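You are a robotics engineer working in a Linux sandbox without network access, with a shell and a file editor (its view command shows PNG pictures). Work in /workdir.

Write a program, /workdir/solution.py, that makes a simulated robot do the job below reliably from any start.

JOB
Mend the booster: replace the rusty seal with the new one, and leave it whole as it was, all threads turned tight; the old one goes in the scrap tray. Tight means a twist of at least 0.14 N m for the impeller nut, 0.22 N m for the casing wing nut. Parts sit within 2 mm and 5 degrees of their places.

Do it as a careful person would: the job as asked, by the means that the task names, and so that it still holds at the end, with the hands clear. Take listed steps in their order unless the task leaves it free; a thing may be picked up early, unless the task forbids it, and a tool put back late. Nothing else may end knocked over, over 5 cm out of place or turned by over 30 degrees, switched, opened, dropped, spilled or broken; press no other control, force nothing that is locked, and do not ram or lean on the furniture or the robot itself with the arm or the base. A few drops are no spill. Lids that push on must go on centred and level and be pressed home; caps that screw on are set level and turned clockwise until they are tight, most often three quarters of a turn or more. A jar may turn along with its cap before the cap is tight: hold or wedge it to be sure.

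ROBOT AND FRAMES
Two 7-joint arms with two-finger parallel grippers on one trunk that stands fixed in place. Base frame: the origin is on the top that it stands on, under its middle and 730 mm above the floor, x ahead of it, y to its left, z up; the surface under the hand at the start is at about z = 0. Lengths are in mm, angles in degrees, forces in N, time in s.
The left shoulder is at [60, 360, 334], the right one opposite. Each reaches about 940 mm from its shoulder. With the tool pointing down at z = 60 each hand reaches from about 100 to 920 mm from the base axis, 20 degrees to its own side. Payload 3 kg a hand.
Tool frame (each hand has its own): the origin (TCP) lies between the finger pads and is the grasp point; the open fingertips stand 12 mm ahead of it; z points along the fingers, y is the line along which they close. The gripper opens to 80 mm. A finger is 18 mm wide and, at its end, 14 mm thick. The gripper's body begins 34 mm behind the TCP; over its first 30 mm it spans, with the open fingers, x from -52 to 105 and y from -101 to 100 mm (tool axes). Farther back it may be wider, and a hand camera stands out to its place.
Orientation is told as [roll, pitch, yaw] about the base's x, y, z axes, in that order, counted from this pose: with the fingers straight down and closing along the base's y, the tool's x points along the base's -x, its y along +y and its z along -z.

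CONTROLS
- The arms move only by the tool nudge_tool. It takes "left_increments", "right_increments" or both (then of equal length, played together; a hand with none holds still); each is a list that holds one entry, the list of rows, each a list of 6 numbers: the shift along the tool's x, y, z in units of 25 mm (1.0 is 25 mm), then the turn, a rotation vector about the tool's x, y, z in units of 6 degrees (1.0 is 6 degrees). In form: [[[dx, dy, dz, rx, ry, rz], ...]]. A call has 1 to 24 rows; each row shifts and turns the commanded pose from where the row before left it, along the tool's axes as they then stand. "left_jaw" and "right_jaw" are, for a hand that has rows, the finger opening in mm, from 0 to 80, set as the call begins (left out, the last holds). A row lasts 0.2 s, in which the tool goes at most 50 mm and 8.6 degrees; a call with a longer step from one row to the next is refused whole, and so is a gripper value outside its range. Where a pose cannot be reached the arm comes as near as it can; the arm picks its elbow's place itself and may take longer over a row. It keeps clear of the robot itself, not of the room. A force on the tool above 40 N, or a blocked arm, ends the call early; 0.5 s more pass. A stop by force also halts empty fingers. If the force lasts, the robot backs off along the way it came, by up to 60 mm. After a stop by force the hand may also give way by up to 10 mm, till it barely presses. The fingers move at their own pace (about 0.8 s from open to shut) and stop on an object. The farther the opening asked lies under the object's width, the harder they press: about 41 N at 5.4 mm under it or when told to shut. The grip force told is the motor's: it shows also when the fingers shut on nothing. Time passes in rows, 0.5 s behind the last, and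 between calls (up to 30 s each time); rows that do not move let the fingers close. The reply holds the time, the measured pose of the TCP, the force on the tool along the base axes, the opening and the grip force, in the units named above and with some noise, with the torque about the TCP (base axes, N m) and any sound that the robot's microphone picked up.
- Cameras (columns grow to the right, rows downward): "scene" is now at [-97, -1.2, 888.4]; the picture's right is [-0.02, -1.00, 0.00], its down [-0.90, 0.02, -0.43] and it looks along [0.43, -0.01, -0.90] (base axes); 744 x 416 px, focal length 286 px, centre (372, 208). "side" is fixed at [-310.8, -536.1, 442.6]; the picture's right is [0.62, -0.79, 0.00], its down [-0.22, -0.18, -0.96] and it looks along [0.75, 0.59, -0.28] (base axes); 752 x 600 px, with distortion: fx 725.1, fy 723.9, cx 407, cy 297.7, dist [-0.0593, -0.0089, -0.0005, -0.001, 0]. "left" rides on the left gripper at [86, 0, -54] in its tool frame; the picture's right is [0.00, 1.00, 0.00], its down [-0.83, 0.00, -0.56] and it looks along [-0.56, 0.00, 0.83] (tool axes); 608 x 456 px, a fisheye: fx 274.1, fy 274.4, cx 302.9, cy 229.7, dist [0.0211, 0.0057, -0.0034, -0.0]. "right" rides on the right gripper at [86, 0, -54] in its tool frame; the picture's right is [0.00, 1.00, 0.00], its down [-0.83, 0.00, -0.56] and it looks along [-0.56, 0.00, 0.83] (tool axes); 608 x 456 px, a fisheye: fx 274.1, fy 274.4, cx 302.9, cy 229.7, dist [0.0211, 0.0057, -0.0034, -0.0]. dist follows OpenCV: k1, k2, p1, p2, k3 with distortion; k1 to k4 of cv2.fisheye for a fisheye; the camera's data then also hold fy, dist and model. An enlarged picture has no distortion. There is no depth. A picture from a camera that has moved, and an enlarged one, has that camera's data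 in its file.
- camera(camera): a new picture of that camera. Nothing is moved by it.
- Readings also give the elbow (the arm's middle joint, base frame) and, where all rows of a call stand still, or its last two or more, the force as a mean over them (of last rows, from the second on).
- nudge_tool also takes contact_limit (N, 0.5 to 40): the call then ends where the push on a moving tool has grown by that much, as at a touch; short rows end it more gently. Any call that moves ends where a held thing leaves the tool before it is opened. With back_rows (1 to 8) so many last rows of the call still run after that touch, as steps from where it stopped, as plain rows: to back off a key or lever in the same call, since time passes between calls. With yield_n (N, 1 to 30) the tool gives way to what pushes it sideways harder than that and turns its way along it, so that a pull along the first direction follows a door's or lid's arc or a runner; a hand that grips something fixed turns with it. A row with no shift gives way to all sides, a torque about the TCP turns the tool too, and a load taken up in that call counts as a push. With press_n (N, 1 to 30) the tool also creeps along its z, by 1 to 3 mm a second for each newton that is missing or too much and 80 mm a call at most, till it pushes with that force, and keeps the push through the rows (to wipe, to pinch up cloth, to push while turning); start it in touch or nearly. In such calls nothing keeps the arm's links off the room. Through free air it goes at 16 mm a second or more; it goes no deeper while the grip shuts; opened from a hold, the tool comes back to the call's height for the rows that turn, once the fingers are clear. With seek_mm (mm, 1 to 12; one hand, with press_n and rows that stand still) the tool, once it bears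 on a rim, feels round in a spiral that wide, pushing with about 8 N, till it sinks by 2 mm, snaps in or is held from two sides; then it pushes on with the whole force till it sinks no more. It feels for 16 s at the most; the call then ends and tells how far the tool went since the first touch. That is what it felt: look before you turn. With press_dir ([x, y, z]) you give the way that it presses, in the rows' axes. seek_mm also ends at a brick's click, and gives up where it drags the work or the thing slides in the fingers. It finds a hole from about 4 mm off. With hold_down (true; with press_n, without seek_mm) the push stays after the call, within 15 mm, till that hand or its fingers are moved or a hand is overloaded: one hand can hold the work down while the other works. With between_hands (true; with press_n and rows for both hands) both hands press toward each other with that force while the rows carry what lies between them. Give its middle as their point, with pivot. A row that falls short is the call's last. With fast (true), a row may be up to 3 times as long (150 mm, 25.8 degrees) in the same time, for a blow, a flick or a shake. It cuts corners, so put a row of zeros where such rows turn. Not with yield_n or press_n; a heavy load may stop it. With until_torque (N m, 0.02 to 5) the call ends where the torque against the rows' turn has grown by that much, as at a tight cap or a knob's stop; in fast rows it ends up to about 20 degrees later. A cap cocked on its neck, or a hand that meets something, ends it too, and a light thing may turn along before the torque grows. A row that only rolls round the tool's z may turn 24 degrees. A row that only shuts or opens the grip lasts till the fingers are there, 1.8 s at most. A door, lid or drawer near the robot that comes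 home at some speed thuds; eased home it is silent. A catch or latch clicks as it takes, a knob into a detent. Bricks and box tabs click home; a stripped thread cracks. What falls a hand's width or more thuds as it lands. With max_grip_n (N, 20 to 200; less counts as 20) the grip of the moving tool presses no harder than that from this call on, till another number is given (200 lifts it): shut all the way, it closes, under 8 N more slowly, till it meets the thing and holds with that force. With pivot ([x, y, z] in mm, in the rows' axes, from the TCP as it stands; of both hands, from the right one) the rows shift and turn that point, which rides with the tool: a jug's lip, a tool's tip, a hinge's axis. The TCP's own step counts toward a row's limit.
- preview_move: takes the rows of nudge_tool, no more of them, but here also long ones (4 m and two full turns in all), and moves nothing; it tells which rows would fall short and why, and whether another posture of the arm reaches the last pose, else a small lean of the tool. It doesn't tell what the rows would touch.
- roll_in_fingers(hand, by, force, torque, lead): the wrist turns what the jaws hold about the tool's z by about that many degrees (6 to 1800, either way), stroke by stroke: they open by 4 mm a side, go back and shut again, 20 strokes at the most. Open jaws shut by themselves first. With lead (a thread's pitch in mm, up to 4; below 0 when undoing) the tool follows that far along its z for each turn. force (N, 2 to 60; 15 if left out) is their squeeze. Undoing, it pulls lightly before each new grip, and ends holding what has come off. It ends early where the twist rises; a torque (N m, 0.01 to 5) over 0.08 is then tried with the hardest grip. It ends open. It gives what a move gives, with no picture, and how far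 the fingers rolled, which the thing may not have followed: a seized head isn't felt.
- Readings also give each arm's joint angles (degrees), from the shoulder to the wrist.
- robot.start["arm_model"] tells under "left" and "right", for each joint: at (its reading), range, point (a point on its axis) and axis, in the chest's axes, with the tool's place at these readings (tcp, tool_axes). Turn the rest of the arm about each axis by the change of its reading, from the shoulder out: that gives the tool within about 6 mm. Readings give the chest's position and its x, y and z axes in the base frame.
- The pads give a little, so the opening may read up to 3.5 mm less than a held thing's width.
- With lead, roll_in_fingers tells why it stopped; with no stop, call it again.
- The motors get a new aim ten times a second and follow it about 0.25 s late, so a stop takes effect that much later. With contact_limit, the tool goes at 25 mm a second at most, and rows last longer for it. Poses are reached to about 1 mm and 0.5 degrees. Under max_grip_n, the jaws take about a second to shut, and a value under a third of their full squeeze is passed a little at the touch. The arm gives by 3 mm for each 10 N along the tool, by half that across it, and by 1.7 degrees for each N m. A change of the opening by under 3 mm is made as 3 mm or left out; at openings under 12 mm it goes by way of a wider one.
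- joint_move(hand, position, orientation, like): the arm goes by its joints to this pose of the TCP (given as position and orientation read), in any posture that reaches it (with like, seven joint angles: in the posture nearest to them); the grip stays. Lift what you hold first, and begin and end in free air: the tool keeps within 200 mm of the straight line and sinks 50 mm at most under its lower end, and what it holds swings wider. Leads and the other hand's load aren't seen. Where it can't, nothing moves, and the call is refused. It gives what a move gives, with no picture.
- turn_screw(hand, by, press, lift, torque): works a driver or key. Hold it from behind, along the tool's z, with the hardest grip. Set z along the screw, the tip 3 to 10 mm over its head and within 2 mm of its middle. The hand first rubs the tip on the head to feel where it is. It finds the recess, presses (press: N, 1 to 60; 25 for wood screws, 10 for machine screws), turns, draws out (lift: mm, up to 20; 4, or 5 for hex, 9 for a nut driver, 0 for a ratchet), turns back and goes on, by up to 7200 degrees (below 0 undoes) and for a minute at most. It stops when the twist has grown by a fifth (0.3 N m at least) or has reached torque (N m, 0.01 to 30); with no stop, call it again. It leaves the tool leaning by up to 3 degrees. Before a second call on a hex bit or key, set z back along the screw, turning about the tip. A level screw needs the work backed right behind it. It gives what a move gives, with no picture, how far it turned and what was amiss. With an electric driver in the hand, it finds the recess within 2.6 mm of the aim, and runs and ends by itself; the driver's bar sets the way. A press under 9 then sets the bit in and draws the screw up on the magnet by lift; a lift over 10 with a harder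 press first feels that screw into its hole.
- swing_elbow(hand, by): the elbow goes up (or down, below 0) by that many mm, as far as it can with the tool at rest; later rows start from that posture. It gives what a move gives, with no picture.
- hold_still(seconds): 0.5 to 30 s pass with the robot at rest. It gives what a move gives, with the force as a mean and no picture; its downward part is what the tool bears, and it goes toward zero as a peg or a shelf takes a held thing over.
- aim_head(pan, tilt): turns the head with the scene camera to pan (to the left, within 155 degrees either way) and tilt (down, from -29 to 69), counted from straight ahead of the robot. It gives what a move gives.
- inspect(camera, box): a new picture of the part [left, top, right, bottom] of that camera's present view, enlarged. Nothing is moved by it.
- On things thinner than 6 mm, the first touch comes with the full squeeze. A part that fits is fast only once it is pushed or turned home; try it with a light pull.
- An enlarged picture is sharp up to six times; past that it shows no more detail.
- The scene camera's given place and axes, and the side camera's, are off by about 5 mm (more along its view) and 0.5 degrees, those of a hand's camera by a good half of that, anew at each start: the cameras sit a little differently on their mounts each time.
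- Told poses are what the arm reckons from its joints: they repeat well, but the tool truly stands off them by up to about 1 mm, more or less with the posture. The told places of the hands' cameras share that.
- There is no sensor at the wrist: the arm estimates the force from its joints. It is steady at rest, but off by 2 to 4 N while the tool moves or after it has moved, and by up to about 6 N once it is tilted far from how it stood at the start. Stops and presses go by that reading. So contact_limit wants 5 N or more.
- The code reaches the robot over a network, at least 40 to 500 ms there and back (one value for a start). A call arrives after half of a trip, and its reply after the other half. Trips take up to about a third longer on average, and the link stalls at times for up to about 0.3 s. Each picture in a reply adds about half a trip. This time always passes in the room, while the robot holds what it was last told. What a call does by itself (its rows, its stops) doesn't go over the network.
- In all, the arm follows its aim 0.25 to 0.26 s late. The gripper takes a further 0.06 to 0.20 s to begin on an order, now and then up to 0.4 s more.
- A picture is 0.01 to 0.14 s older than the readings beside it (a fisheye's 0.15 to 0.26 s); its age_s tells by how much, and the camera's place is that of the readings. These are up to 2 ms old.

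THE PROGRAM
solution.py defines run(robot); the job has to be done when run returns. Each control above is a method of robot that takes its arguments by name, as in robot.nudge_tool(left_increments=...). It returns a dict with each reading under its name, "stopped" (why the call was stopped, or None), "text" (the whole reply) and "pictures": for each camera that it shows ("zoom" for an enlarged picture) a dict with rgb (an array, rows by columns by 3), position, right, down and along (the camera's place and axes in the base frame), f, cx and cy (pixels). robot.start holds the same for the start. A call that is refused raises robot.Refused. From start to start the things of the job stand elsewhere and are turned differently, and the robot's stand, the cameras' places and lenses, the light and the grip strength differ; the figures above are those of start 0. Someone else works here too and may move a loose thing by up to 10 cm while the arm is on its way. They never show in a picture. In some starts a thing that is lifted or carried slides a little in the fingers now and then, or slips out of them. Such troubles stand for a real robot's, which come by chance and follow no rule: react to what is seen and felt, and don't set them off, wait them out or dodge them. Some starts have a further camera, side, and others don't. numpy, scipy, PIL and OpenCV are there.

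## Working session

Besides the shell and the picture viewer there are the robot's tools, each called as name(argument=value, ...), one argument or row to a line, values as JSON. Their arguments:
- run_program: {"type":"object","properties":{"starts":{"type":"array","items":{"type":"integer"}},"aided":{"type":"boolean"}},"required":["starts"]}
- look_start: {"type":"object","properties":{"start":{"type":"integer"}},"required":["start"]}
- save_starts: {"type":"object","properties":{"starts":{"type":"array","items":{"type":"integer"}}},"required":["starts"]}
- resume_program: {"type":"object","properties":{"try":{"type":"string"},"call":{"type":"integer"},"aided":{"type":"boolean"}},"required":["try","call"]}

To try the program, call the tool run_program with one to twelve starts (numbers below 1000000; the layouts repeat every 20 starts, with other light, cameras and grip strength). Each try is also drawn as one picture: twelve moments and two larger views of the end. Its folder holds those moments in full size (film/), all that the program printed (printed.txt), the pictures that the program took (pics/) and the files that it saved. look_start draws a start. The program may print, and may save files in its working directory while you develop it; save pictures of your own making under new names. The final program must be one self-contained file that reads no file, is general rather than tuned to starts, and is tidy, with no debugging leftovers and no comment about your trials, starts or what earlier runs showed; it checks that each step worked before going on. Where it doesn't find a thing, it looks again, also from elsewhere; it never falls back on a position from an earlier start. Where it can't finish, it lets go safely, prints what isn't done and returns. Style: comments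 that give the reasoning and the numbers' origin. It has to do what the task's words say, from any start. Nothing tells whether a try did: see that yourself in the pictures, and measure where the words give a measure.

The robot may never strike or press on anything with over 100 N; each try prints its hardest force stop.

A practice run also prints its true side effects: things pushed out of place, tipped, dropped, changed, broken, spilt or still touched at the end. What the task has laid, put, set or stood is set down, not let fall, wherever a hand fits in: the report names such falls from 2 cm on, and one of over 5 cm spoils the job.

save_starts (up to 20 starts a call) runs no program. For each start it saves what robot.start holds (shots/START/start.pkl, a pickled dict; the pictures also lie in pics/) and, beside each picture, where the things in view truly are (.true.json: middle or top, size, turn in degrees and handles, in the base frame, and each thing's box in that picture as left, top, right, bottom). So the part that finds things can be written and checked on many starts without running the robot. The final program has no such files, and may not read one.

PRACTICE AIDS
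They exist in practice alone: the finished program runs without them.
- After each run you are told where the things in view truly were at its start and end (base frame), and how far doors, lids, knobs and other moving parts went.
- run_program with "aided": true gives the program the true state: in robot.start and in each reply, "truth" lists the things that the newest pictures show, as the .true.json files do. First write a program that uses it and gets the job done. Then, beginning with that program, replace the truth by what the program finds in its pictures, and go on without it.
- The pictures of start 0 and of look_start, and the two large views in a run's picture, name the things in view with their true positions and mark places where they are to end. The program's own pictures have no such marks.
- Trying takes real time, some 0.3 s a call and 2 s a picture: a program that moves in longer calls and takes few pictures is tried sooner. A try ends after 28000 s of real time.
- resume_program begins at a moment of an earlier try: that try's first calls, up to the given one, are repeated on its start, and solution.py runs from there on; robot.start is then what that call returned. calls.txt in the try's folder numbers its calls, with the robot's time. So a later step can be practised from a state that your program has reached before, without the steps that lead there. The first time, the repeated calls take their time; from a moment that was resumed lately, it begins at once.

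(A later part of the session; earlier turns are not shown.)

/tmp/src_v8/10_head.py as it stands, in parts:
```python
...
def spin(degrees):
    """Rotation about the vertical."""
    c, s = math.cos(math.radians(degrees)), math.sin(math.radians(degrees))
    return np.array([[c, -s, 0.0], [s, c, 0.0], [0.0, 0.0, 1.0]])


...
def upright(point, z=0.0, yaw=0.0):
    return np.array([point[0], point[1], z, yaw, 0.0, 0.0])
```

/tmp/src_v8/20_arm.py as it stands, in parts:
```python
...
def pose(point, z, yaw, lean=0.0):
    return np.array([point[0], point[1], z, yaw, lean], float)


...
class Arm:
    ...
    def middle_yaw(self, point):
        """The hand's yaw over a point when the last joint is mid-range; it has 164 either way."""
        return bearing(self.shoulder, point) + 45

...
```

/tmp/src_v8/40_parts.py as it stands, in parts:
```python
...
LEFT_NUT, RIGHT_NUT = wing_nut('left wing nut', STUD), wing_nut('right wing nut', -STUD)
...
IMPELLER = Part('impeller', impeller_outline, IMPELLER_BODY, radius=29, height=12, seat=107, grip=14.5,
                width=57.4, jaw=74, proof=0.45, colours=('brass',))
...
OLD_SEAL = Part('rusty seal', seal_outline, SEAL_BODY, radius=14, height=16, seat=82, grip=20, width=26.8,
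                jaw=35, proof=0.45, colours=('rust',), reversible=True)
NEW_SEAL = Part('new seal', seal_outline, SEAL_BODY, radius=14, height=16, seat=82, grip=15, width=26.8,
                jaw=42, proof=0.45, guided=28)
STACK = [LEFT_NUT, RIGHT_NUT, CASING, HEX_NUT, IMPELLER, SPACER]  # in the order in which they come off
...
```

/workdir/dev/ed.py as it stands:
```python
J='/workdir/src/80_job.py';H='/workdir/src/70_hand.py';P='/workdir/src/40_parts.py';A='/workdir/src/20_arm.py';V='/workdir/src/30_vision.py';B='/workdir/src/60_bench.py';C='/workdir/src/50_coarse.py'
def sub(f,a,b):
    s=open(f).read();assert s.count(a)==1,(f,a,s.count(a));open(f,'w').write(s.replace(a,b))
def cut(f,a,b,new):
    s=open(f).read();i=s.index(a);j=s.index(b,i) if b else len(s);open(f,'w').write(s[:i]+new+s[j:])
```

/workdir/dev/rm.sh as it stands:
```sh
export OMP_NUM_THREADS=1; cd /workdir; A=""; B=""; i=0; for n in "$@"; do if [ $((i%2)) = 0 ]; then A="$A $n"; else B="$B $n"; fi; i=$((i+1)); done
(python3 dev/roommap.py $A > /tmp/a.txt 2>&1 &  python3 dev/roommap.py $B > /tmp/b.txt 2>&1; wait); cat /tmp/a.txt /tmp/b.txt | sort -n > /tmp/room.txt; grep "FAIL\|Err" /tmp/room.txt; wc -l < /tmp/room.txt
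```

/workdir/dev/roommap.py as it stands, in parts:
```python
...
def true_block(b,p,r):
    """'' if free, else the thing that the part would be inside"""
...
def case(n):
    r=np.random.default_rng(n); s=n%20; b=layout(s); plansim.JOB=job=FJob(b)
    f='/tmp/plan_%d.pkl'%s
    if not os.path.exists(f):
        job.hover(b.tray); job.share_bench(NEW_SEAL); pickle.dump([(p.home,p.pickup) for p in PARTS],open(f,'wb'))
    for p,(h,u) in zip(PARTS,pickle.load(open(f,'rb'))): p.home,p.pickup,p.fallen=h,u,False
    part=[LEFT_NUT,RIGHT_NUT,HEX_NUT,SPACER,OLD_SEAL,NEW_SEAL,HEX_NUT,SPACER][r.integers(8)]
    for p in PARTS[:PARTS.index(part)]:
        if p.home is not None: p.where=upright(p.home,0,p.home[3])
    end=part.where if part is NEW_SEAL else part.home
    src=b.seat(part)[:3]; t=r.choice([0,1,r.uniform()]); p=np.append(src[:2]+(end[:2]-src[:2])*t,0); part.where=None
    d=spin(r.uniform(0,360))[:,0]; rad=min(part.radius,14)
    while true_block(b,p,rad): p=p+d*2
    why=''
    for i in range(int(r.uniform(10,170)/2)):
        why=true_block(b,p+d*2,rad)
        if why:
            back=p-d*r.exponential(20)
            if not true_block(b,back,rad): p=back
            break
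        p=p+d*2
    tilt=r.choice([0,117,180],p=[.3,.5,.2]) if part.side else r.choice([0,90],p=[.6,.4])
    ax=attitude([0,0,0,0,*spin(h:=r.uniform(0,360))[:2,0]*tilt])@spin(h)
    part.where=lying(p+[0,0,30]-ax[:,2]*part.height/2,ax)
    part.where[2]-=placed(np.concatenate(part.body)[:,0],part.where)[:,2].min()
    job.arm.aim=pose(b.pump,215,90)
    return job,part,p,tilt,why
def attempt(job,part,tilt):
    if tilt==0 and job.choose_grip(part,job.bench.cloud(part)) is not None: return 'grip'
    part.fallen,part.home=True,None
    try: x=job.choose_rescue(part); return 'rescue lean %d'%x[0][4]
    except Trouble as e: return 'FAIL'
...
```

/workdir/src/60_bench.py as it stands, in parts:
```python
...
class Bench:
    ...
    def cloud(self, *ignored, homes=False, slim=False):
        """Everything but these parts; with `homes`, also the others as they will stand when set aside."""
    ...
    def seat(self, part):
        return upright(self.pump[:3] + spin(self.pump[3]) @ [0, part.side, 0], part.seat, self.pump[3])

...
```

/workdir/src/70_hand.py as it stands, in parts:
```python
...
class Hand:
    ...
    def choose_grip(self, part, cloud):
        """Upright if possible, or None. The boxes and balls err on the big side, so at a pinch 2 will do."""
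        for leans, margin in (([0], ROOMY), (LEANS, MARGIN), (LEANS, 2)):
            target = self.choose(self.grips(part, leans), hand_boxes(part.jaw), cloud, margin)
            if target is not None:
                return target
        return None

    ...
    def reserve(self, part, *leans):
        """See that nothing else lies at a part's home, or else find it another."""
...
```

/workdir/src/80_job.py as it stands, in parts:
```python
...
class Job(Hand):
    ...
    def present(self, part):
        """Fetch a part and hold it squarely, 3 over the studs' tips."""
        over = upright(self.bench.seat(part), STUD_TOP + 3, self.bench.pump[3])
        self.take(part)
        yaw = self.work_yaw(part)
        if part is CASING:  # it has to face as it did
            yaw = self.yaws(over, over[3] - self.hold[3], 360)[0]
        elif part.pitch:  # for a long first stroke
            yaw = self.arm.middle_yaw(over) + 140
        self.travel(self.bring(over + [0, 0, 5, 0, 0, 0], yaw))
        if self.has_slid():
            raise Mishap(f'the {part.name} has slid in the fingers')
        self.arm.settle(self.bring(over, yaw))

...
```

```bash
cd /workdir && grep -H "FIT fit110" runs/0{25,28,33,36,40,50}_*/log.txt | cut -c1-220
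```

```text
runs/025_start109/log.txt:FIT fit110 new seal [329.88  39.42   0.     0.     0.     0.  ] share 0.16 guess [75.  -0.5  0.   0.   0.   0. ] true [253. 170.   0. -72.   0.   0.]
runs/025_start109/log.txt:FIT fit110 new seal [288.77 -37.24   0.     0.     0.     0.  ] share 0.32 guess [ 33.9 -77.2   0.    0.    0.    0. ] true [253. 170.   0. -72.   0.   0.]
runs/025_start109/log.txt:FIT fit110 new seal [216.55  30.34   0.     0.     0.     0.  ] share 0.19 guess [-38.3  -9.6   0.    0.    0.    0. ] true [253. 170.   0. -72.   0.   0.]
runs/025_start109/log.txt:FIT fit110 new seal [ 223.74 -145.16    0.      0.      0.      0.  ] share 0.00 guess [-31.1 -70.1   0.    0.    0.    0. ] true [253. 170.   0. -72.   0.   0.]
runs/025_start109/log.txt:FIT fit110 new seal [256.45   9.68   0.     0.     0.     0.  ] share 0.20 guess [ 1.6 84.7  0.   0.   0.   0. ] true [253. 170.   0. -72.   0.   0.]
runs/025_start109/log.txt:FIT fit110 new seal [205.78 -24.04   0.     0.     0.     0.  ] share 0.26 guess [-49.1  51.    0.    0.    0.    0. ] true [253. 170.   0. -72.   0.   0.]
runs/025_start109/log.txt:FIT fit110 new seal [235.93  25.94   0.     0.     0.     0.  ] share 0.25 guess [ 96.1 -14.    0.    0.    0.    0. ] true [253. 170.   0. -72.   0.   0.]
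runs/025_start109/log.txt:FIT fit110 new seal [227.36  45.7    0.     0.     0.     0.  ] share 0.35 guess [87.5  5.7  0.   0.   0.   0. ] true [253. 170.   0. -72.   0.   0.]
runs/025_start109/log.txt:FIT fit110 new seal [198.21 100.34   0.     0.     0.     0.  ] share 0.16 guess [58.3 60.4  0.   0.   0.   0. ] true [253. 170.   0. -72.   0.   0.]
runs/025_start109/log.txt:FIT fit110 new seal [273.16  20.83   0.     0.     0.     0.  ] share 0.00 guess [-96.7 -19.1   0.    0.    0.    0. ] true [253. 170.   0. -72.   0.   0.]
runs/025_start109/log.txt:FIT fit110 new seal [278.74  55.53   0.     0.     0.     0.  ] share 0.00 guess [-91.1  15.6   0.    0.    0.    0. ] true [253. 170.   0. -72.   0.   0.]
runs/025_start109/log.txt:FIT fit110 new seal [305.92  51.96   0.     0.     0.     0.  ] share 0.00 guess [-63.9  12.    0.    0.    0.    0. ] true [253. 170.   0. -72.   0.   0.]
runs/025_start109/log.txt:FIT fit110 new seal [253.   169.58   0.     0.     0.     0.  ] share 0.89 guess [-1.9 14.6  0.   0.   0.   0. ] true [253. 170.   0. -72.   0.   0.]
runs/025_start133/log.txt:FIT fit110 new seal [327.82  -8.08   0.     0.     0.     0.  ] share 0.22 guess [72.8  1.2  0.   0.   0.   0. ] true [240. 118.   0. -27.   0.   0.]
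runs/025_start133/log.txt:FIT fit110 new seal [294.58 -80.62   0.     0.     0.     0.  ] share 0.26 guess [ 39.6 -71.3   0.    0.    0.    0. ] true [240. 118.   0. -27.   0.   0.]
runs/025_start133/log.txt:FIT fit110 new seal [289.18  70.61   0.     0.     0.     0.  ] share 0.33 guess [34.2 79.9  0.   0.   0.   0. ] true [240. 118.   0. -27.   0.   0.]
runs/025_start133/log.txt:FIT fit110 new seal [ 279.33 -211.      0.      0.      0.      0.  ] share 0.00 guess [ 24.3 -86.7   0.    0.    0.    0. ] true [240. 118.   0. -27.   0.   0.]
runs/025_start133/log.txt:FIT fit110 new seal [256.57 -39.55   0.     0.     0.     0.  ] share 0.16 guess [ 1.6 84.7  0.   0.   0.   0. ] true [240. 118.   0. -27.   0.   0.]
runs/025_start133/log.txt:FIT fit110 new seal [277.3 -99.5   0.    0.    0.    0. ] share 0.00 guess [22.3 24.8  0.   0.   0.   0. ] true [240. 118.   0. -27.   0.   0.]
runs/025_start133/log.txt:FIT fit110 new seal [235.97 -21.91   0.     0.     0.     0.  ] share 0.28 guess [ 96.  -12.6   0.    0.    0.    0. ] true [240. 118.   0. -27.   0.   0.]
runs/025_start133/log.txt:FIT fit110 new seal [227.63  -2.22   0.     0.     0.     0.  ] share 0.32 guess [87.6  7.1  0.   0.   0.   0. ] true [240. 118.   0. -27.   0.   0.]
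runs/025_start133/log.txt:FIT fit110 new seal [201.24  52.16   0.     0.     0.     0.  ] share 0.26 guess [61.3 61.4  0.   0.   0.   0. ] true [240. 118.   0. -27.   0.   0.]
runs/025_start133/log.txt:FIT fit110 new seal [468.38  -8.96   0.     0.     0.     0.  ] share 0.22 guess [98.4  0.3  0.   0.   0.   0. ] true [240. 118.   0. -27.   0.   0.]
runs/025_start133/log.txt:FIT fit110 new seal [273.97 -25.48   0.     0.     0.     0.  ] share 0.00 guess [-96.  -16.2   0.    0.    0.    0. ] true [240. 118.   0. -27.   0.   0.]
runs/025_start133/log.txt:FIT fit110 new seal [306.06   2.58   0.     0.     0.     0.  ] share 0.00 guess [-63.9  11.9   0.    0.    0.    0. ] true [240. 118.   0. -27.   0.   0.]
runs/025_start133/log.txt:FIT fit110 new seal [240.68 119.49   0.     0.     0.     0.  ] share 0.91 guess [-14.3  13.8   0.    0.    0.    0. ] true [240. 118.   0. -27.   0.   0.]
runs/025_start133/log.txt:FIT fit110 new seal [ 305.6   170.2     0.   -135.35    0.      0.  ] share 0.99 guess [ 65.5 -70.6   0.    0.    0.    0. ] true [306. 169.   0. 202.   0.   0.]
runs/025_start155/log.txt:FIT fit110 new seal [379.27  41.39   0.     0.     0.     0.  ] share 0.29 guess [74.2  0.8  0.   0.   0.   0. ] true [ 82.  62.   0. 178.   0.   0.]
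runs/025_start155/log.txt:FIT fit110 new seal [346.28 -32.34   0.     0.     0.     0.  ] share 0.26 guess [ 41.3 -73.    0.    0.    0.    0. ] true [ 82.  62.   0. 178.   0.   0.]
runs/025_start155/log.txt:FIT fit110 new seal [267.13  29.63   0.     0.     0.     0.  ] share 0.20 guess [-37.9 -11.    0.    0.    0.    0. ] true [ 82.  62.   0. 178.   0.   0.]
runs/025_start155/log.txt:FIT fit110 new seal [399.88 -42.07   0.     0.     0.     0.  ] share 0.15 guess [94.9 32.3  0.   0.   0.   0. ] true [ 82.  62.   0. 178.   0.   0.]
runs/025_start155/log.txt:FIT fit110 new seal [306.52  10.24   0.     0.     0.     0.  ] share 0.25 guess [ 1.5 84.6  0.   0.   0.   0. ] true [ 82.  62.   0. 178.   0.   0.]
runs/025_start155/log.txt:FIT fit110 new seal [ 256.22 -146.87    0.      0.      0.      0.  ] share 0.00 guess [-48.8 -72.5   0.    0.    0.    0. ] true [ 82.  62.   0. 178.   0.   0.]
runs/025_start155/log.txt:FIT fit110 new seal [82.21 62.23  0.    0.    0.    0.  ] share 0.85 guess [-107.8   21.6    0.     0.     0.     0. ] true [ 82.  62.   0. 178.   0.   0.]
runs/025_start178/log.txt:FIT fit110 new seal [327.15 -11.94   0.     0.     0.     0.  ] share 0.19 guess [72.5 -2.2  0.   0.   0.   0. ] true [103.  55.   0.  94.   0.   0.]
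runs/025_start178/log.txt:FIT fit110 new seal [294.64 -83.18   0.     0.     0.     0.  ] share 0.29 guess [ 40.  -73.4   0.    0.    0.    0. ] true [103.  55.   0.  94.   0.   0.]
runs/025_start178/log.txt:FIT fit110 new seal [216.05 -21.5    0.     0.     0.     0.  ] share 0.20 guess [-38.6 -11.7   0.    0.    0.    0. ] true [103.  55.   0.  94.   0.   0.]
runs/025_start178/log.txt:FIT fit110 new seal [257.28 -42.83   0.     0.     0.     0.  ] share 0.24 guess [ 2.7 81.9  0.   0.   0.   0. ] true [103.  55.   0.  94.   0.   0.]
runs/025_start178/log.txt:FIT fit110 new seal [204.56 -73.3    0.     0.     0.     0.  ] share 0.19 guess [-50.1  51.5   0.    0.    0.    0. ] true [103.  55.   0.  94.   0.   0.]
runs/025_start178/log.txt:FIT fit110 new seal [231.02 -22.31   0.     0.     0.     0.  ] share 0.19 guess [-23.6 102.4   0.    0.    0.    0. ] true [103.  55.   0.  94.   0.   0.]
runs/025_start178/log.txt:FIT fit110 new seal [102.91  55.02   0.     0.     0.     0.  ] share 0.98 guess [-36.7  64.8   0.    0.    0.    0. ] true [103.  55.   0.  94.   0.   0.]
runs/025_start21/log.txt:FIT fit110 new seal [377.18  -7.25   0.     0.     0.     0.  ] share 0.25 guess [72.4  2.3  0.   0.   0.   0. ] true [ 380. -133.    0.  120.    0.    0.]
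runs/025_start21/log.txt:FIT fit110 new seal [264.14 -19.19   0.     0.     0.     0.  ] share 0.20 guess [-40.7  -9.7   0.    0.    0.    0. ] true [ 380. -133.    0.  120.    0.    0.]
runs/025_start21/log.txt:FIT fit110 new seal [343.4  -81.62   0.     0.     0.     0.  ] share 0.27 guess [ 38.6 -72.1   0.    0.    0.    0. ] true [ 380. -133.    0.  120.    0.    0.]
runs/025_start21/log.txt:FIT fit110 new seal [ 379.57 -132.16    0.      0.      0.      0.  ] share 0.99 guess [74.8 -7.7  0.   0.   0.   0. ] true [ 380. -133.    0.  120.    0.    0.]
runs/025_start42/log.txt:FIT fit110 new seal [375.87  44.49   0.     0.     0.     0.  ] share 0.18 guess [71.2  3.6  0.   0.   0.   0. ] true [169. 206.   0. 189.   0.   0.]
runs/025_start42/log.txt:FIT fit110 new seal [264.08  34.39   0.     0.     0.     0.  ] share 0.21 guess [-40.6  -6.5   0.    0.    0.    0. ] true [169. 206.   0. 189.   0.   0.]
runs/025_start42/log.txt:FIT fit110 new seal [341.46 -28.51   0.     0.     0.     0.  ] share 0.21 guess [ 36.8 -69.4   0.    0.    0.    0. ] true [169. 206.   0. 189.   0.   0.]
runs/025_start42/log.txt:FIT fit110 new seal [306.52   7.59   0.     0.     0.     0.  ] share 0.27 guess [ 1.8 81.7  0.   0.   0.   0. ] true [169. 206.   0. 189.   0.   0.]
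runs/025_start42/log.txt:FIT fit110 new seal [255.25 -23.25   0.     0.     0.     0.  ] share 0.22 guess [-49.4  50.8   0.    0.    0.    0. ] true [169. 206.   0. 189.   0.   0.]
runs/025_start42/log.txt:FIT fit110 new seal [309.82 -52.24   0.     0.     0.     0.  ] share 0.13 guess [ 5.1 21.8  0.   0.   0.   0. ] true [169. 206.   0. 189.   0.   0.]
runs/025_start42/log.txt:FIT fit110 new seal [287.11  27.51   0.     0.     0.     0.  ] share 0.24 guess [ 97.4 -13.4   0.    0.    0.    0. ] true [169. 206.   0. 189.   0.   0.]
runs/025_start42/log.txt:FIT fit110 new seal [275.35  47.     0.     0.     0.     0.  ] share 0.28 guess [85.7  6.1  0.   0.   0.   0. ] true [169. 206.   0. 189.   0.   0.]
runs/025_start42/log.txt:FIT fit110 new seal [248.   101.14   0.     0.     0.     0.  ] share 0.20 guess [58.3 60.2  0.   0.   0.   0. ] true [169. 206.   0. 189.   0.   0.]
runs/025_start42/log.txt:FIT fit110 new seal [328.36  21.18   0.     0.     0.     0.  ] share 0.00 guess [-91.3 -19.8   0.    0.    0.    0. ] true [169. 206.   0. 189.   0.   0.]
runs/025_start42/log.txt:FIT fit110 new seal [516.19   4.24   0.     0.     0.     0.  ] share 0.15 guess [ 96.5 -36.7   0.    0.    0.    0. ] true [169. 206.   0. 189.   0.   0.]
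runs/025_start42/log.txt:FIT fit110 new seal [361.48 -14.88   0.     0.     0.     0.  ] share 0.20 guess [-58.2 -55.8   0.    0.    0.    0. ] true [169. 206.   0. 189.   0.   0.]
runs/025_start42/log.txt:FIT fit110 new seal [296.74  76.19   0.     0.     0.     0.  ] share 0.31 guess [ -7.9 -79.7   0.    0.    0.    0. ] true [169. 206.   0. 189.   0.   0.]
runs/025_start42/log.txt:FIT fit110 new seal [354.37 104.11   0.     0.     0.     0.  ] share 0.18 guess [ 49.7 -51.8   0.    0.    0.    0. ] true [169. 206.   0. 189.   0.   0.]
runs/025_start42/log.txt:FIT fit110 new seal [290.29  54.53   0.     0.     0.     0.  ] share 0.19 guess [ -14.4 -101.4    0.     0.     0.     0. ] true [169. 206.   0. 189.   0.   0.]
runs/025_start42/log.txt:FIT fit110 new seal [251.11 -22.93   0.     0.     0.     0.  ] share 0.33 guess [61.4 51.1  0.   0.   0.   0. ] true [169. 206.   0. 189.   0.   0.]
runs/025_start42/log.txt:FIT fit110 new seal [ 249.83 -109.95    0.      0.      0.      0.  ] share 0.00 guess [ 60.2 -35.9   0.    0.    0.    0. ] true [169. 206.   0. 189.   0.   0.]
runs/025_start42/log.txt:FIT fit110 new seal [280.01 -86.17   0.     0.     0.     0.  ] share 0.28 guess [ 90.3 -12.1   0.    0.    0.    0. ] true [169. 206.   0. 189.   0.   0.]
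runs/025_start42/log.txt:FIT fit110 new seal [494.02   4.58   0.     0.     0.     0.  ] share 0.21 guess [74.3 78.6  0.   0.   0.   0. ] true [169. 206.   0. 189.   0.   0.]
runs/025_start42/log.txt:FIT fit110 new seal [359.   -22.28   0.     0.     0.     0.  ] share 0.28 guess [-60.7  51.8   0.    0.    0.    0. ] true [169. 206.   0. 189.   0.   0.]
runs/025_start42/log.txt:FIT fit110 new seal [315.08 -49.48   0.     0.     0.     0.  ] share 0.28 guess [-104.6   24.6    0.     0.     0.     0. ] true [169. 206.   0. 189.   0.   0.]
runs/025_start42/log.txt:FIT fit110 new seal [167.65 206.39   0.     0.     0.     0.  ] share 0.96 guess [-22.   50.5   0.    0.    0.    0. ] true [169. 206.   0. 189.   0.   0.]
runs/025_start63/log.txt:FIT fit110 new seal [332.01 -12.14   0.     0.     0.     0.  ] share 0.33 guess [77.2 -1.8  0.   0.   0.   0. ] true [279. 171.   0. 140.   0.   0.]
runs/025_start63/log.txt:FIT fit110 new seal [296.11 -85.16   0.     0.     0.     0.  ] share 0.27 guess [ 41.3 -74.9   0.    0.    0.    0. ] true [279. 171.   0. 140.   0.   0.]
runs/025_start63/log.txt:FIT fit110 new seal [288.33  65.5    0.     0.     0.     0.  ] share 0.29 guess [33.5 75.8  0.   0.   0.   0. ] true [279. 171.   0. 140.   0.   0.]
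runs/025_start63/log.txt:FIT fit110 new seal [257.31 -40.86   0.     0.     0.     0.  ] share 0.15 guess [ 2.5 84.4  0.   0.   0.   0. ] true [279. 171.   0. 140.   0.   0.]
runs/025_start63/log.txt:FIT fit110 new seal [202.23 -70.55   0.     0.     0.     0.  ] share 0.18 guess [-52.6  54.7   0.    0.    0.    0. ] true [279. 171.   0. 140.   0.   0.]
runs/025_start63/log.txt:FIT fit110 new seal [231.75 -21.27   0.     0.     0.     0.  ] share 0.18 guess [-23.1 104.    0.    0.    0.    0. ] true [279. 171.   0. 140.   0.   0.]
runs/025_start63/log.txt:FIT fit110 new seal [238.5  -24.57   0.     0.     0.     0.  ] share 0.25 guess [ 98.7 -14.3   0.    0.    0.    0. ] true [279. 171.   0. 140.   0.   0.]
runs/025_start63/log.txt:FIT fit110 new seal [225.65  -4.45   0.     0.     0.     0.  ] share 0.26 guess [85.8  5.8  0.   0.   0.   0. ] true [279. 171.   0. 140.   0.   0.]
runs/025_start63/log.txt:FIT fit110 new seal [199.3  -66.32   0.     0.     0.     0.  ] share 0.20 guess [ 59.5 -56.    0.    0.    0.    0. ] true [279. 171.   0. 140.   0.   0.]
runs/025_start63/log.txt:FIT fit110 new seal [467.13  -1.64   0.     0.     0.     0.  ] share 0.27 guess [97.3  8.7  0.   0.   0.   0. ] true [279. 171.   0. 140.   0.   0.]
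runs/025_start63/log.txt:FIT fit110 new seal [380.85  13.71   0.     0.     0.     0.  ] share 0.22 guess [11. 24.  0.  0.  0.  0.] true [279. 171.   0. 140.   0.   0.]
runs/025_start63/log.txt:FIT fit110 new seal [271.79 -28.68   0.     0.     0.     0.  ] share 0.00 guess [-98.  -18.4   0.    0.    0.    0. ] true [279. 171.   0. 140.   0.   0.]
runs/025_start63/log.txt:FIT fit110 new seal [278.08 170.29   0.     0.     0.     0.  ] share 0.98 guess [23.3 65.6  0.   0.   0.   0. ] true [279. 171.   0. 140.   0.   0.]
runs/025_start84/log.txt:FIT fit110 new seal [380.47  38.99   0.     0.     0.     0.  ] share 0.28 guess [75.7 -0.9  0.   0.   0.   0. ] true [143. 265.   0. 118.   0.   0.]
runs/025_start84/log.txt:FIT fit110 new seal [267.98  29.97   0.     0.     0.     0.  ] share 0.25 guess [-36.8  -9.9   0.    0.    0.    0. ] true [143. 265.   0. 118.   0.   0.]
runs/025_start84/log.txt:FIT fit110 new seal [347.21 -34.26   0.     0.     0.     0.  ] share 0.33 guess [ 42.5 -74.1   0.    0.    0.    0. ] true [143. 265.   0. 118.   0.   0.]
runs/025_start84/log.txt:FIT fit110 new seal [307.34   8.98   0.     0.     0.     0.  ] share 0.27 guess [ 2.6 84.1  0.   0.   0.   0. ] true [143. 265.   0. 118.   0.   0.]
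< truncated lines 85-327 >
...ue [282. -24. 117. -63.  90.   0.]
runs/033_start241/log.txt:FIT fit110 impeller nut [ 247.19 -261.27    0.    -27.26    0.      0.  ] share 0.19 guess [ 57.1  94.1   0.  -27.3   0.    0. ] true [282. -24. 117. -63.  90.   0.]
runs/033_start241/log.txt:FIT fit110 impeller nut [ 266.48 -277.94    0.     46.87    0.      0.  ] share 0.16 guess [76.4 77.5  0.  46.9  0.   0. ] true [282. -24. 117. -63.  90.   0.]
runs/033_start241/log.txt:FIT fit110 impeller nut [ 229.66 -256.08    0.     -2.36    0.      0.  ] share 0.14 guess [39.6 99.3  0.  -2.4  0.   0. ] true [282. -24. 117. -63.  90.   0.]
runs/033_start241/log.txt:FIT fit110 impeller nut [ 492.25 -269.85    0.     -6.83    0.      0.  ] share 0.51 guess [72.2 85.6  0.  -6.8  0.   0. ] true [282. -24. 117. -63.  90.   0.]
runs/033_start241/log.txt:FIT fit110 impeller nut [ 407.26 -311.78    0.     38.21    0.      0.  ] share 0.23 guess [-12.8  43.6   0.   38.2   0.    0. ] true [282. -24. 117. -63.  90.   0.]
runs/033_start241/log.txt:FIT fit110 impeller nut [ 414.83 -274.43    0.    -20.93    0.      0.  ] share 0.31 guess [ -5.3  81.    0.  -20.9   0.    0. ] true [282. -24. 117. -63.  90.   0.]
runs/033_start241/log.txt:FIT fit110 impeller nut [ 612.54 -149.36    0.    -40.97    0.      0.  ] share 0.19 guess [-37.6 -24.    0.  -41.    0.    0. ] true [282. -24. 117. -63.  90.   0.]
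runs/033_start241/log.txt:FIT fit110 impeller nut [590.53 -78.55   0.   -35.37   0.     0.  ] share 0.29 guess [-59.6  46.9   0.  -35.4   0.    0. ] true [282. -24. 117. -63.  90.   0.]
runs/033_start241/log.txt:FIT fit110 impeller nut [ 596.25 -103.33    0.     -2.28    0.      0.  ] share 0.20 guess [-53.8  22.1   0.   -2.3   0.    0. ] true [282. -24. 117. -63.  90.   0.]
runs/033_start241/log.txt:FIT fit110 impeller nut [572.78  92.06   0.    -7.19   0.     0.  ] share 0.33 guess [-77.3 -12.5   0.   -7.2   0.    0. ] true [282. -24. 117. -63.  90.   0.]
runs/033_start241/log.txt:FIT fit110 impeller nut [547.83  91.76   0.    26.93   0.     0.  ] share 0.31 guess [-102.3  -12.8    0.    26.9    0.     0. ] true [282. -24. 117. -63.  90.   0.]
runs/033_start241/log.txt:FIT fit110 impeller nut [677.29  -2.43   0.    27.06   0.     0.  ] share 0.20 guess [  27.2 -107.     0.    27.1    0.     0. ] true [282. -24. 117. -63.  90.   0.]
runs/033_start241/log.txt:FIT fit110 impeller nut [132.66 397.25   0.    -1.83   0.     0.  ] share 0.11 guess [-57.4  62.6   0.   -1.8   0.    0. ] true [282. -24. 117. -63.  90.   0.]
runs/033_start241/log.txt:FIT fit110 impeller nut [128.38 378.09   0.    31.39   0.     0.  ] share 0.19 guess [-61.7  43.5   0.   31.4   0.    0. ] true [282. -24. 117. -63.  90.   0.]
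runs/033_start241/log.txt:FIT fit110 impeller nut [ 99.76 286.57   0.   -23.54   0.     0.  ] share 0.24 guess [-90.3 -48.    0.  -23.5   0.    0. ] true [282. -24. 117. -63.  90.   0.]
runs/033_start241/log.txt:FIT fit110 impeller nut [333.86 290.81   0.    33.61   0.     0.  ] share 0.26 guess [-86.2 -43.8   0.   33.6   0.    0. ] true [282. -24. 117. -63.  90.   0.]
runs/033_start241/log.txt:FIT fit110 impeller nut [352.57 302.81   0.   -28.53   0.     0.  ] share 0.23 guess [-67.5 -31.8   0.  -28.5   0.    0. ] true [282. -24. 117. -63.  90.   0.]
runs/033_start241/log.txt:FIT fit110 impeller nut [351.43 340.34   0.   -24.62   0.     0.  ] share 0.19 guess [-68.7   5.7   0.  -24.6   0.    0. ] true [282. -24. 117. -63.  90.   0.]
runs/033_start241/log.txt:FIT fit110 impeller nut [  69.7  -465.2     0.    -42.19    0.      0.  ] share 0.00 guess [  -5.4 -109.8    0.   -42.2    0.     0. ] true [282. -24. 117. -63.  90.   0.]
runs/033_start241/log.txt:FIT fit110 impeller nut [  87.7  -463.4     0.    -42.19    0.      0.  ] share 0.00 guess [  12.6 -108.     0.   -42.2    0.     0. ] true [282. -24. 117. -63.  90.   0.]
runs/033_start241/log.txt:FIT fit110 impeller nut [  48.1  -461.6     0.    -42.19    0.      0.  ] share 0.00 guess [ -27.  -106.2    0.   -42.2    0.     0. ] true [282. -24. 117. -63.  90.   0.]
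runs/033_start241/log.txt:FIT fit110 impeller nut [ 476.68 -269.53    0.     23.47    0.      0.  ] share 0.51 guess [-58.4  85.9   0.   23.5   0.    0. ] true [282. -24. 117. -63.  90.   0.]
runs/033_start241/log.txt:FIT fit110 impeller nut [ 455.44 -278.51    0.     -8.65    0.      0.  ] share 0.26 guess [-79.7  76.9   0.   -8.6   0.    0. ] true [282. -24. 117. -63.  90.   0.]
runs/033_start241/log.txt:FIT fit110 impeller nut [ 430.08 -322.27    0.     44.1     0.      0.  ] share 0.23 guess [-105.    33.1    0.    44.1    0.     0. ] true [282. -24. 117. -63.  90.   0.]
runs/033_start241/log.txt:FIT fit110 impeller nut [ 549.39 -200.29    0.     30.09    0.      0.  ] share 0.13 guess [-100.7   40.1    0.    30.1    0.     0. ] true [282. -24. 117. -63.  90.   0.]
runs/033_start241/log.txt:FIT fit110 impeller nut [ 570.95 -206.3     0.    -28.76    0.      0.  ] share 0.13 guess [-79.1  34.1   0.  -28.8   0.    0. ] true [282. -24. 117. -63.  90.   0.]
runs/033_start241/log.txt:FIT fit110 impeller nut [ 601.33 -189.72    0.     -7.9     0.      0.  ] share 0.09 guess [-48.8  50.7   0.   -7.9   0.    0. ] true [282. -24. 117. -63.  90.   0.]
runs/033_start241/log.txt:FIT fit110 impeller nut [554.2  176.17   0.   -27.78   0.     0.  ] share 0.16 guess [-95.9 -43.4   0.  -27.8   0.    0. ] true [282. -24. 117. -63.  90.   0.]
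runs/033_start241/log.txt:FIT fit110 impeller nut [622.55 152.96   0.   -18.54   0.     0.  ] share 0.23 guess [-27.6 -66.6   0.  -18.5   0.    0. ] true [282. -24. 117. -63.  90.   0.]
runs/033_start241/log.txt:FIT fit110 impeller nut [584.95 205.73   0.     7.03   0.     0.  ] share 0.17 guess [-65.2 -13.9   0.    7.    0.    0. ] true [282. -24. 117. -63.  90.   0.]
runs/033_start241/log.txt:FIT fit110 impeller nut [ 51.66 278.53   0.    -0.87   0.     0.  ] share 0.37 guess [-23.4 -56.1   0.   -0.9   0.    0. ] true [282. -24. 117. -63.  90.   0.]
runs/033_start241/log.txt:FIT fit110 impeller nut [-26.64 293.58   0.    11.82   0.     0.  ] share 0.09 guess [-101.7  -41.     0.    11.8    0.     0. ] true [282. -24. 117. -63.  90.   0.]
runs/033_start241/log.txt:FIT fit110 impeller nut [131.96 312.41   0.   -21.74   0.     0.  ] share 0.20 guess [ 56.9 -22.2   0.  -21.7   0.    0. ] true [282. -24. 117. -63.  90.   0.]
runs/033_start241/log.txt:FIT fit110 impeller nut [519.86 249.08   0.    26.33   0.     0.  ] share 0.06 guess [-15.2 -85.5   0.   26.3   0.    0. ] true [282. -24. 117. -63.  90.   0.]
runs/033_start241/log.txt:FIT fit110 impeller nut [513.61 230.11   0.    25.45   0.     0.  ] share 0.19 guess [ -21.5 -104.5    0.    25.4    0.     0. ] true [282. -24. 117. -63.  90.   0.]
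runs/033_start241/log.txt:FIT fit110 impeller nut [536.62 239.57   0.    29.68   0.     0.  ] share 0.11 guess [  1.5 -95.    0.   29.7   0.    0. ] true [282. -24. 117. -63.  90.   0.]
runs/033_start241/log.txt:FIT fit110 impeller nut [ 299.7  -580.2     0.    -42.19    0.      0.  ] share 0.00 guess [  -5.4 -109.8    0.   -42.2    0.     0. ] true [282. -24. 117. -63.  90.   0.]
runs/033_start241/log.txt:FIT fit110 impeller nut [ 317.7  -578.4     0.    -42.19    0.      0.  ] share 0.00 guess [  12.6 -108.     0.   -42.2    0.     0. ] true [282. -24. 117. -63.  90.   0.]
runs/033_start241/log.txt:FIT fit110 impeller nut [ 278.1  -576.6     0.    -42.19    0.      0.  ] share 0.00 guess [ -27.  -106.2    0.   -42.2    0.     0. ] true [282. -24. 117. -63.  90.   0.]
runs/033_start241/log.txt:FIT fit110 impeller nut [347.31 366.12   0.    30.11   0.     0.  ] share 0.21 guess [ 42.2 -83.5   0.   30.1   0.    0. ] true [282. -24. 117. -63.  90.   0.]
runs/033_start241/log.txt:FIT fit110 impeller nut [347.27 388.3    0.    29.91   0.     0.  ] share 0.20 guess [ 42.2 -61.3   0.   29.9   0.    0. ] true [282. -24. 117. -63.  90.   0.]
runs/033_start241/log.txt:FIT fit110 impeller nut [325.24 343.63   0.    24.55   0.     0.  ] share 0.10 guess [  20.1 -106.     0.    24.5    0.     0. ] true [282. -24. 117. -63.  90.   0.]
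runs/033_start241/log.txt:FIT fit110 impeller nut [ 184.7  -580.2     0.    -42.19    0.      0.  ] share 0.00 guess [  -5.4 -109.8    0.   -42.2    0.     0. ] true [282. -24. 117. -63.  90.   0.]
runs/033_start241/log.txt:FIT fit110 impeller nut [ 202.7  -578.4     0.    -42.19    0.      0.  ] share 0.00 guess [  12.6 -108.     0.   -42.2    0.     0. ] true [282. -24. 117. -63.  90.   0.]
runs/033_start241/log.txt:FIT fit110 impeller nut [ 163.1  -576.6     0.    -42.19    0.      0.  ] share 0.00 guess [ -27.  -106.2    0.   -42.2    0.     0. ] true [282. -24. 117. -63.  90.   0.]
runs/033_start241/log.txt:FIT fit110 impeller nut [ 350.97 -389.9     0.     28.76    0.      0.  ] share 0.14 guess [-69.1  80.5   0.   28.8   0.    0. ] true [282. -24. 117. -63.  90.   0.]
runs/033_start241/log.txt:FIT fit110 impeller nut [ 528.67 -451.02    0.     30.82    0.      0.  ] share 0.26 guess [108.6  19.4   0.   30.8   0.    0. ] true [282. -24. 117. -63.  90.   0.]
runs/033_start241/log.txt:FIT fit110 impeller nut [ 456.13 -387.76    0.     -2.97    0.      0.  ] share 0.21 guess [36.  82.6  0.  -3.   0.   0. ] true [282. -24. 117. -63.  90.   0.]
runs/033_start241/log.txt:FIT fit110 impeller nut [139.17 448.63   0.    25.63   0.     0.  ] share 0.21 guess [-50.9  -1.    0.   25.6   0.    0. ] true [282. -24. 117. -63.  90.   0.]
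runs/033_start241/log.txt:FIT fit110 impeller nut [138.41 398.11   0.    24.57   0.     0.  ] share 0.26 guess [-51.7 -51.5   0.   24.6   0.    0. ] true [282. -24. 117. -63.  90.   0.]
runs/033_start241/log.txt:FIT fit110 impeller nut [149.62 523.27   0.    29.34   0.     0.  ] share 0.23 guess [-40.5  73.7   0.   29.3   0.    0. ] true [282. -24. 117. -63.  90.   0.]
runs/033_start241/log.txt:FIT fit110 impeller nut [337.94 509.62   0.    43.18   0.     0.  ] share 0.21 guess [-82.2  60.    0.   43.2   0.    0. ] true [282. -24. 117. -63.  90.   0.]
runs/033_start241/log.txt:FIT fit110 impeller nut [350.35 528.39   0.   -28.08   0.     0.  ] share 0.17 guess [-69.7  78.8   0.  -28.1   0.    0. ] true [282. -24. 117. -63.  90.   0.]
runs/033_start241/log.txt:FIT fit110 impeller nut [337.94 436.56   0.    25.13   0.     0.  ] share 0.21 guess [-82.2 -13.    0.   25.1   0.    0. ] true [282. -24. 117. -63.  90.   0.]
runs/033_start241/log.txt:FIT fit110 impeller nut [ 732.47 -318.94    0.    -12.88    0.      0.  ] share 0.17 guess [ 82.4  36.5   0.  -12.9   0.    0. ] true [282. -24. 117. -63.  90.   0.]
runs/033_start241/log.txt:FIT fit110 impeller nut [ 552.26 -397.43    0.    -31.47    0.      0.  ] share 0.17 guess [-97.8 -42.    0.  -31.5   0.    0. ] true [282. -24. 117. -63.  90.   0.]
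runs/033_start241/log.txt:FIT fit110 impeller nut [ 733.07 -297.01    0.     38.27    0.      0.  ] share 0.19 guess [83.  58.4  0.  38.3  0.   0. ] true [282. -24. 117. -63.  90.   0.]
runs/033_start241/log.txt:FIT fit110 impeller nut [545.65 349.81   0.    40.99   0.     0.  ] share 0.13 guess [-104.5   15.2    0.    41.     0.     0. ] true [282. -24. 117. -63.  90.   0.]
runs/033_start241/log.txt:FIT fit110 impeller nut [548.94 317.44   0.    29.12   0.     0.  ] share 0.29 guess [-101.2  -17.2    0.    29.1    0.     0. ] true [282. -24. 117. -63.  90.   0.]
runs/033_start241/log.txt:FIT fit110 impeller nut [728.19 292.92   0.    30.09   0.     0.  ] share 0.16 guess [ 78.1 -41.7   0.   30.1   0.    0. ] true [282. -24. 117. -63.  90.   0.]
runs/033_start244/log.txt:FIT fit110 impeller nut [309.78 -19.56   0.    27.77   0.     0.  ] share 0.26 guess [  4.8 -59.6   0.   27.8   0.    0. ] true [442. 111.   0. 126.   0.   0.]
runs/033_start244/log.txt:FIT fit110 impeller nut [245.57  43.55   0.   -12.07   0.     0.  ] share 0.50 guess [-59.4   3.5   0.  -12.1   0.    0. ] true [442. 111.   0. 126.   0.   0.]
runs/033_start244/log.txt:FIT fit110 impeller nut [254.45 -21.59   0.    39.48   0.     0.  ] share 0.10 guess [-50.5 -61.6   0.   39.5   0.    0. ] true [442. 111.   0. 126.   0.   0.]
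runs/033_start244/log.txt:FIT fit110 impeller nut [300.68 -19.81   0.    -1.29   0.     0.  ] share 0.33 guess [-4.3 55.2  0.  -1.3  0.   0. ] true [442. 111.   0. 126.   0.   0.]
runs/033_start244/log.txt:FIT fit110 impeller nut [297.52  11.08   0.    -0.28   0.     0.  ] share 0.21 guess [-7.5 86.1  0.  -0.3  0.   0. ] true [442. 111.   0. 126.   0.   0.]
runs/033_start244/log.txt:FIT fit110 impeller nut [254.79 -21.37   0.   -31.77   0.     0.  ] share 0.31 guess [-50.2  53.6   0.  -31.8   0.    0. ] true [442. 111.   0. 126.   0.   0.]
runs/033_start244/log.txt:FIT fit110 impeller nut [276.34  48.84   0.   -30.33   0.     0.  ] share 0.33 guess [ 86.3   8.8   0.  -30.3   0.    0. ] true [442. 111.   0. 126.   0.   0.]
runs/033_start244/log.txt:FIT fit110 impeller nut [276.45  29.95   0.    29.32   0.     0.  ] share 0.26 guess [ 86.4 -10.    0.   29.3   0.    0. ] true [442. 111.   0. 126.   0.   0.]
runs/033_start244/log.txt:FIT fit110 impeller nut [252.52 -18.28   0.    25.69   0.     0.  ] share 0.33 guess [ 62.5 -58.3   0.   25.7   0.    0. ] true [442. 111.   0. 126.   0.   0.]
runs/033_start244/log.txt:FIT fit110 impeller nut [441.87 111.51   0.     6.24   0.     0.  ] share 0.94 guess [21.9 71.5  0.   6.2  0.   0. ] true [442. 111.   0. 126.   0.   0.]
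runs/036_start332/log.txt:FIT fit110 spacer [320.6  -81.     0.   -80.07   0.     0.  ] share 0.83 guess [-9.3 98.3  0.   0.   0.   0. ] true [320. -81.   0. -87.   0.   0.]
runs/036_start335/log.txt:FIT fit110 new seal [ 451.54 -397.07    0.      0.      0.      0.  ] share 0.75 guess [ 47.9 -38.2   0.    0.    0.    0. ] true None
runs/040_start379/log.txt:FIT fit110 left wing nut [ 448.73 -369.94    0.    -89.09    0.      0.  ] share 0.70 guess [-62.1 -40.2   0.   13.1   0.    0. ] true [ 447. -370.    0.  -88.    0.    0.]
runs/050_start414/log.txt:FIT fit110 impeller nut [492.67 -93.09   0.    99.47   0.     0.  ] share 0.87 guess [88.2 -2.6  0.  -0.9  0.   0. ] true [493. -93.   0. 100.   0.   0.]
runs/050_start418/log.txt:FIT fit110 new seal [193.05  51.5    0.     0.     0.     0.  ] share 0.20 guess [89.4 -3.5  0.   0.   0.   0. ] true [100. -21.   0.  91.   0.   0.]
runs/050_start418/log.txt:FIT fit110 new seal [31.85 23.36  0.    0.    0.    0.  ] share 0.21 guess [-71.8 -31.7   0.    0.    0.    0. ] true [100. -21.   0.  91.   0.   0.]
runs/050_start418/log.txt:FIT fit110 new seal [176.45 -27.85   0.     0.     0.     0.  ] share 0.19 guess [ 72.8 -82.9   0.    0.    0.    0. ] true [100. -21.   0.  91.   0.   0.]
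runs/050_start424/log.txt:FIT fit110 spacer [391.45  -7.92   0.   -10.06   0.     0.  ] share 0.87 guess [16.9 97.2  0.   0.   0.   0. ] true [392.  -8.   0. 259.   0.   0.]
runs/050_start427/log.txt:FIT fit110 new seal [ 330.43 -177.77    0.   -109.84    0.      0.  ] share 0.93 guess [ 14.  -57.7   0.    0.    0.    0. ] true [ 331. -177.    0.  241.    0.    0.]
```

```bash
cd /workdir && python3 - <<'E'
import sys; sys.path.insert(0,'dev')
from ed import *
sub(J,"""            yaw = self.arm.middle_yaw(over) + 140
""","""            yaw = self.arm.middle_yaw(over) + 140
        elif part is IMPELLER:  # its nut drags it back that far as it gets tight
            yaw += 4
""")
f='dev/roommap.py'
sub(f,"""    part=[LEFT_NUT""","""    if n>=10000:
        order=[NEW_SEAL]+STACK[::-1]; k=r.choice([0,0,0,1,2,3,4,5,6]); part=order[k]
        for p in order[max(k,1):]: p.where=upright(p.home,0,p.home[3])
        for p in order[:k]: p.where=b.seat(p); p.home=p.pickup=None
        OLD_SEAL.where=upright(b.tray,4); src=part.where; part.where=None
        while True:
            p=src[:3]+spin(r.uniform(0,360))[:,0]*r.uniform(50,100)
            if not true_block(b,p,min(part.radius,55)+10): break
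        part.where=upright(p,0,src[3]+r.uniform(-20,20)); job.arm.aim=pose(b.pump,215,90)
        return job,part,p,0,'moved'
    part=[LEFT_NUT""")
sub(f,"""    if tilt==0 and job.choose_grip(part,job.bench.cloud(part)) is not None: return 'grip'
""","""    t=job.choose_grip(part,job.bench.cloud(part)) if tilt==0 else None
    if t is not None:
        if t[4]:
            try: job.reserve(part,t[4])
            except Trouble: return 'FAIL no home for lean %d'%t[4]
        return 'grip lean %d'%t[4]
""")
E
time bash dev/rm.sh $(seq 10000 10199); cut -d' ' -f2-4 /tmp/room.txt | sort | uniq -c
```

```text
10132 FAIL no home for lean -24 spacer tilt 0 moved rel [  31. -316.] leaf [-104. -202.] tray 181 span 263 7s
200
      1 FAIL no home
      6 grip lean -12
      9 grip lean -24
    117 grip lean 0
     30 grip lean 12
      9 grip lean 24
      2 grip lean 35
      4 rescue lean -15
      2 rescue lean -30
      3 rescue lean -45
     13 rescue lean 0
      1 rescue lean 12
      2 rescue lean 24
      1 rescue lean 35
real	0m58.421s
user	1m39.372s
sys	0m0.355s
```

```bash
cd /workdir && for n in 100 110 115 120; do echo $n $(cat src/*.py | awk -v n=$n 'length>n' | wc -l); done; cat dev/off.py | head -40; ls runs/050_start412/pics | head -5
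```

```text
100 152
110 27
115 11
120 5
# offline helpers
import sys,json,glob,os,math,numpy as np,cv2
src=''.join(open(f).read() for f in sorted(glob.glob('/workdir/src/*.py')))
exec(compile(src,'src','exec'),globals())
np.set_printoptions(suppress=True,linewidth=200,precision=2)
def loadpic(f):
    d=json.load(open(f[:-4]+'.json'));d['rgb']=cv2.imread(f)[:,:,::-1].copy();return d
def runpics(run):
    meta=json.load(open(f'/workdir/runs/{run}/pics.json'))
    fs=[f for f in sorted(glob.glob(f'/workdir/runs/{run}/pics/*.png'),key=lambda f:int(os.path.basename(f).split('_')[0])) if not os.path.basename(f).startswith('000')]
    assert len(fs)>=len(meta),(len(fs),len(meta))
    for m,f in zip(meta,fs[len(fs)-len(meta):]):
        m['file']=f
    return meta
def pic(m):
    d=dict(m['pic']);d['rgb']=cv2.imread(m['file'])[:,:,::-1].copy();return d
def tru(m,name): return [t for t in (m['truth'] or []) if name in t['name']]
def draw(view,strokes,half=None,out=600,weights=None):
    mid,n=view.outline(strokes)
    c=(mid.min(0)+mid.max(0))/2;half=half or (mid.max(0)-mid.min(0)).max()*0.62
    k=out/(2*half);M=np.array([[k,0,-k*(c[0]-half)],[0,k,-k*(c[1]-half)]])
    im=cv2.warpAffine(view.rgb.astype(np.uint8)[:,:,::-1].copy(),M,(out,out),flags=cv2.INTER_CUBIC)
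    for i,p in enumerate(mid@M[:,:2].T+M[:,2]):
        cv2.circle(im,(int(p[0]*16),int(p[1]*16)),20,(0,255,0) if weights is None or weights[i]>0 else (0,0,255),-1,cv2.LINE_AA,4)
    return im
def sheet(ims,n,out='/tmp/m1.png',labels=None):
    H=max(i.shape[0] for i in ims);W=max(i.shape[1] for i in ims);R=(len(ims)+n-1)//n
    M=np.zeros((R*H,n*W,3),np.uint8)
    for k,i in enumerate(ims):
        y,x=k//n*H,k%n*W;M[y:y+i.shape[0],x:x+i.shape[1]]=i
        if labels: cv2.putText(M,str(labels[k]),(x+3,y+14),0,0.5,(0,255,255),1)
    cv2.imwrite(out,M)
def tune(obs,build,p,reach=0.4):
    """obs: [(view,where)], build(p)->strokes"""
    p=np.array(p,float)
    for it in range(2):
        ms=[match(v,placed(build(p),w),max(reach*v.scale(w[:3]),1.5)) for v,w in obs]
        p0=p.copy()
        p=least_squares(lambda q:np.concatenate([(q-p0)*2]+[misfit(v,placed(build(q),w),m) for (v,w),m in zip(obs,ms)]),p,loss='soft_l1',f_scale=.5).x
    return p,np.mean([(m[2]>0).mean() for m in ms])
000_left.json
000_left.png
000_right.json
000_right.png
000_scene.json
```

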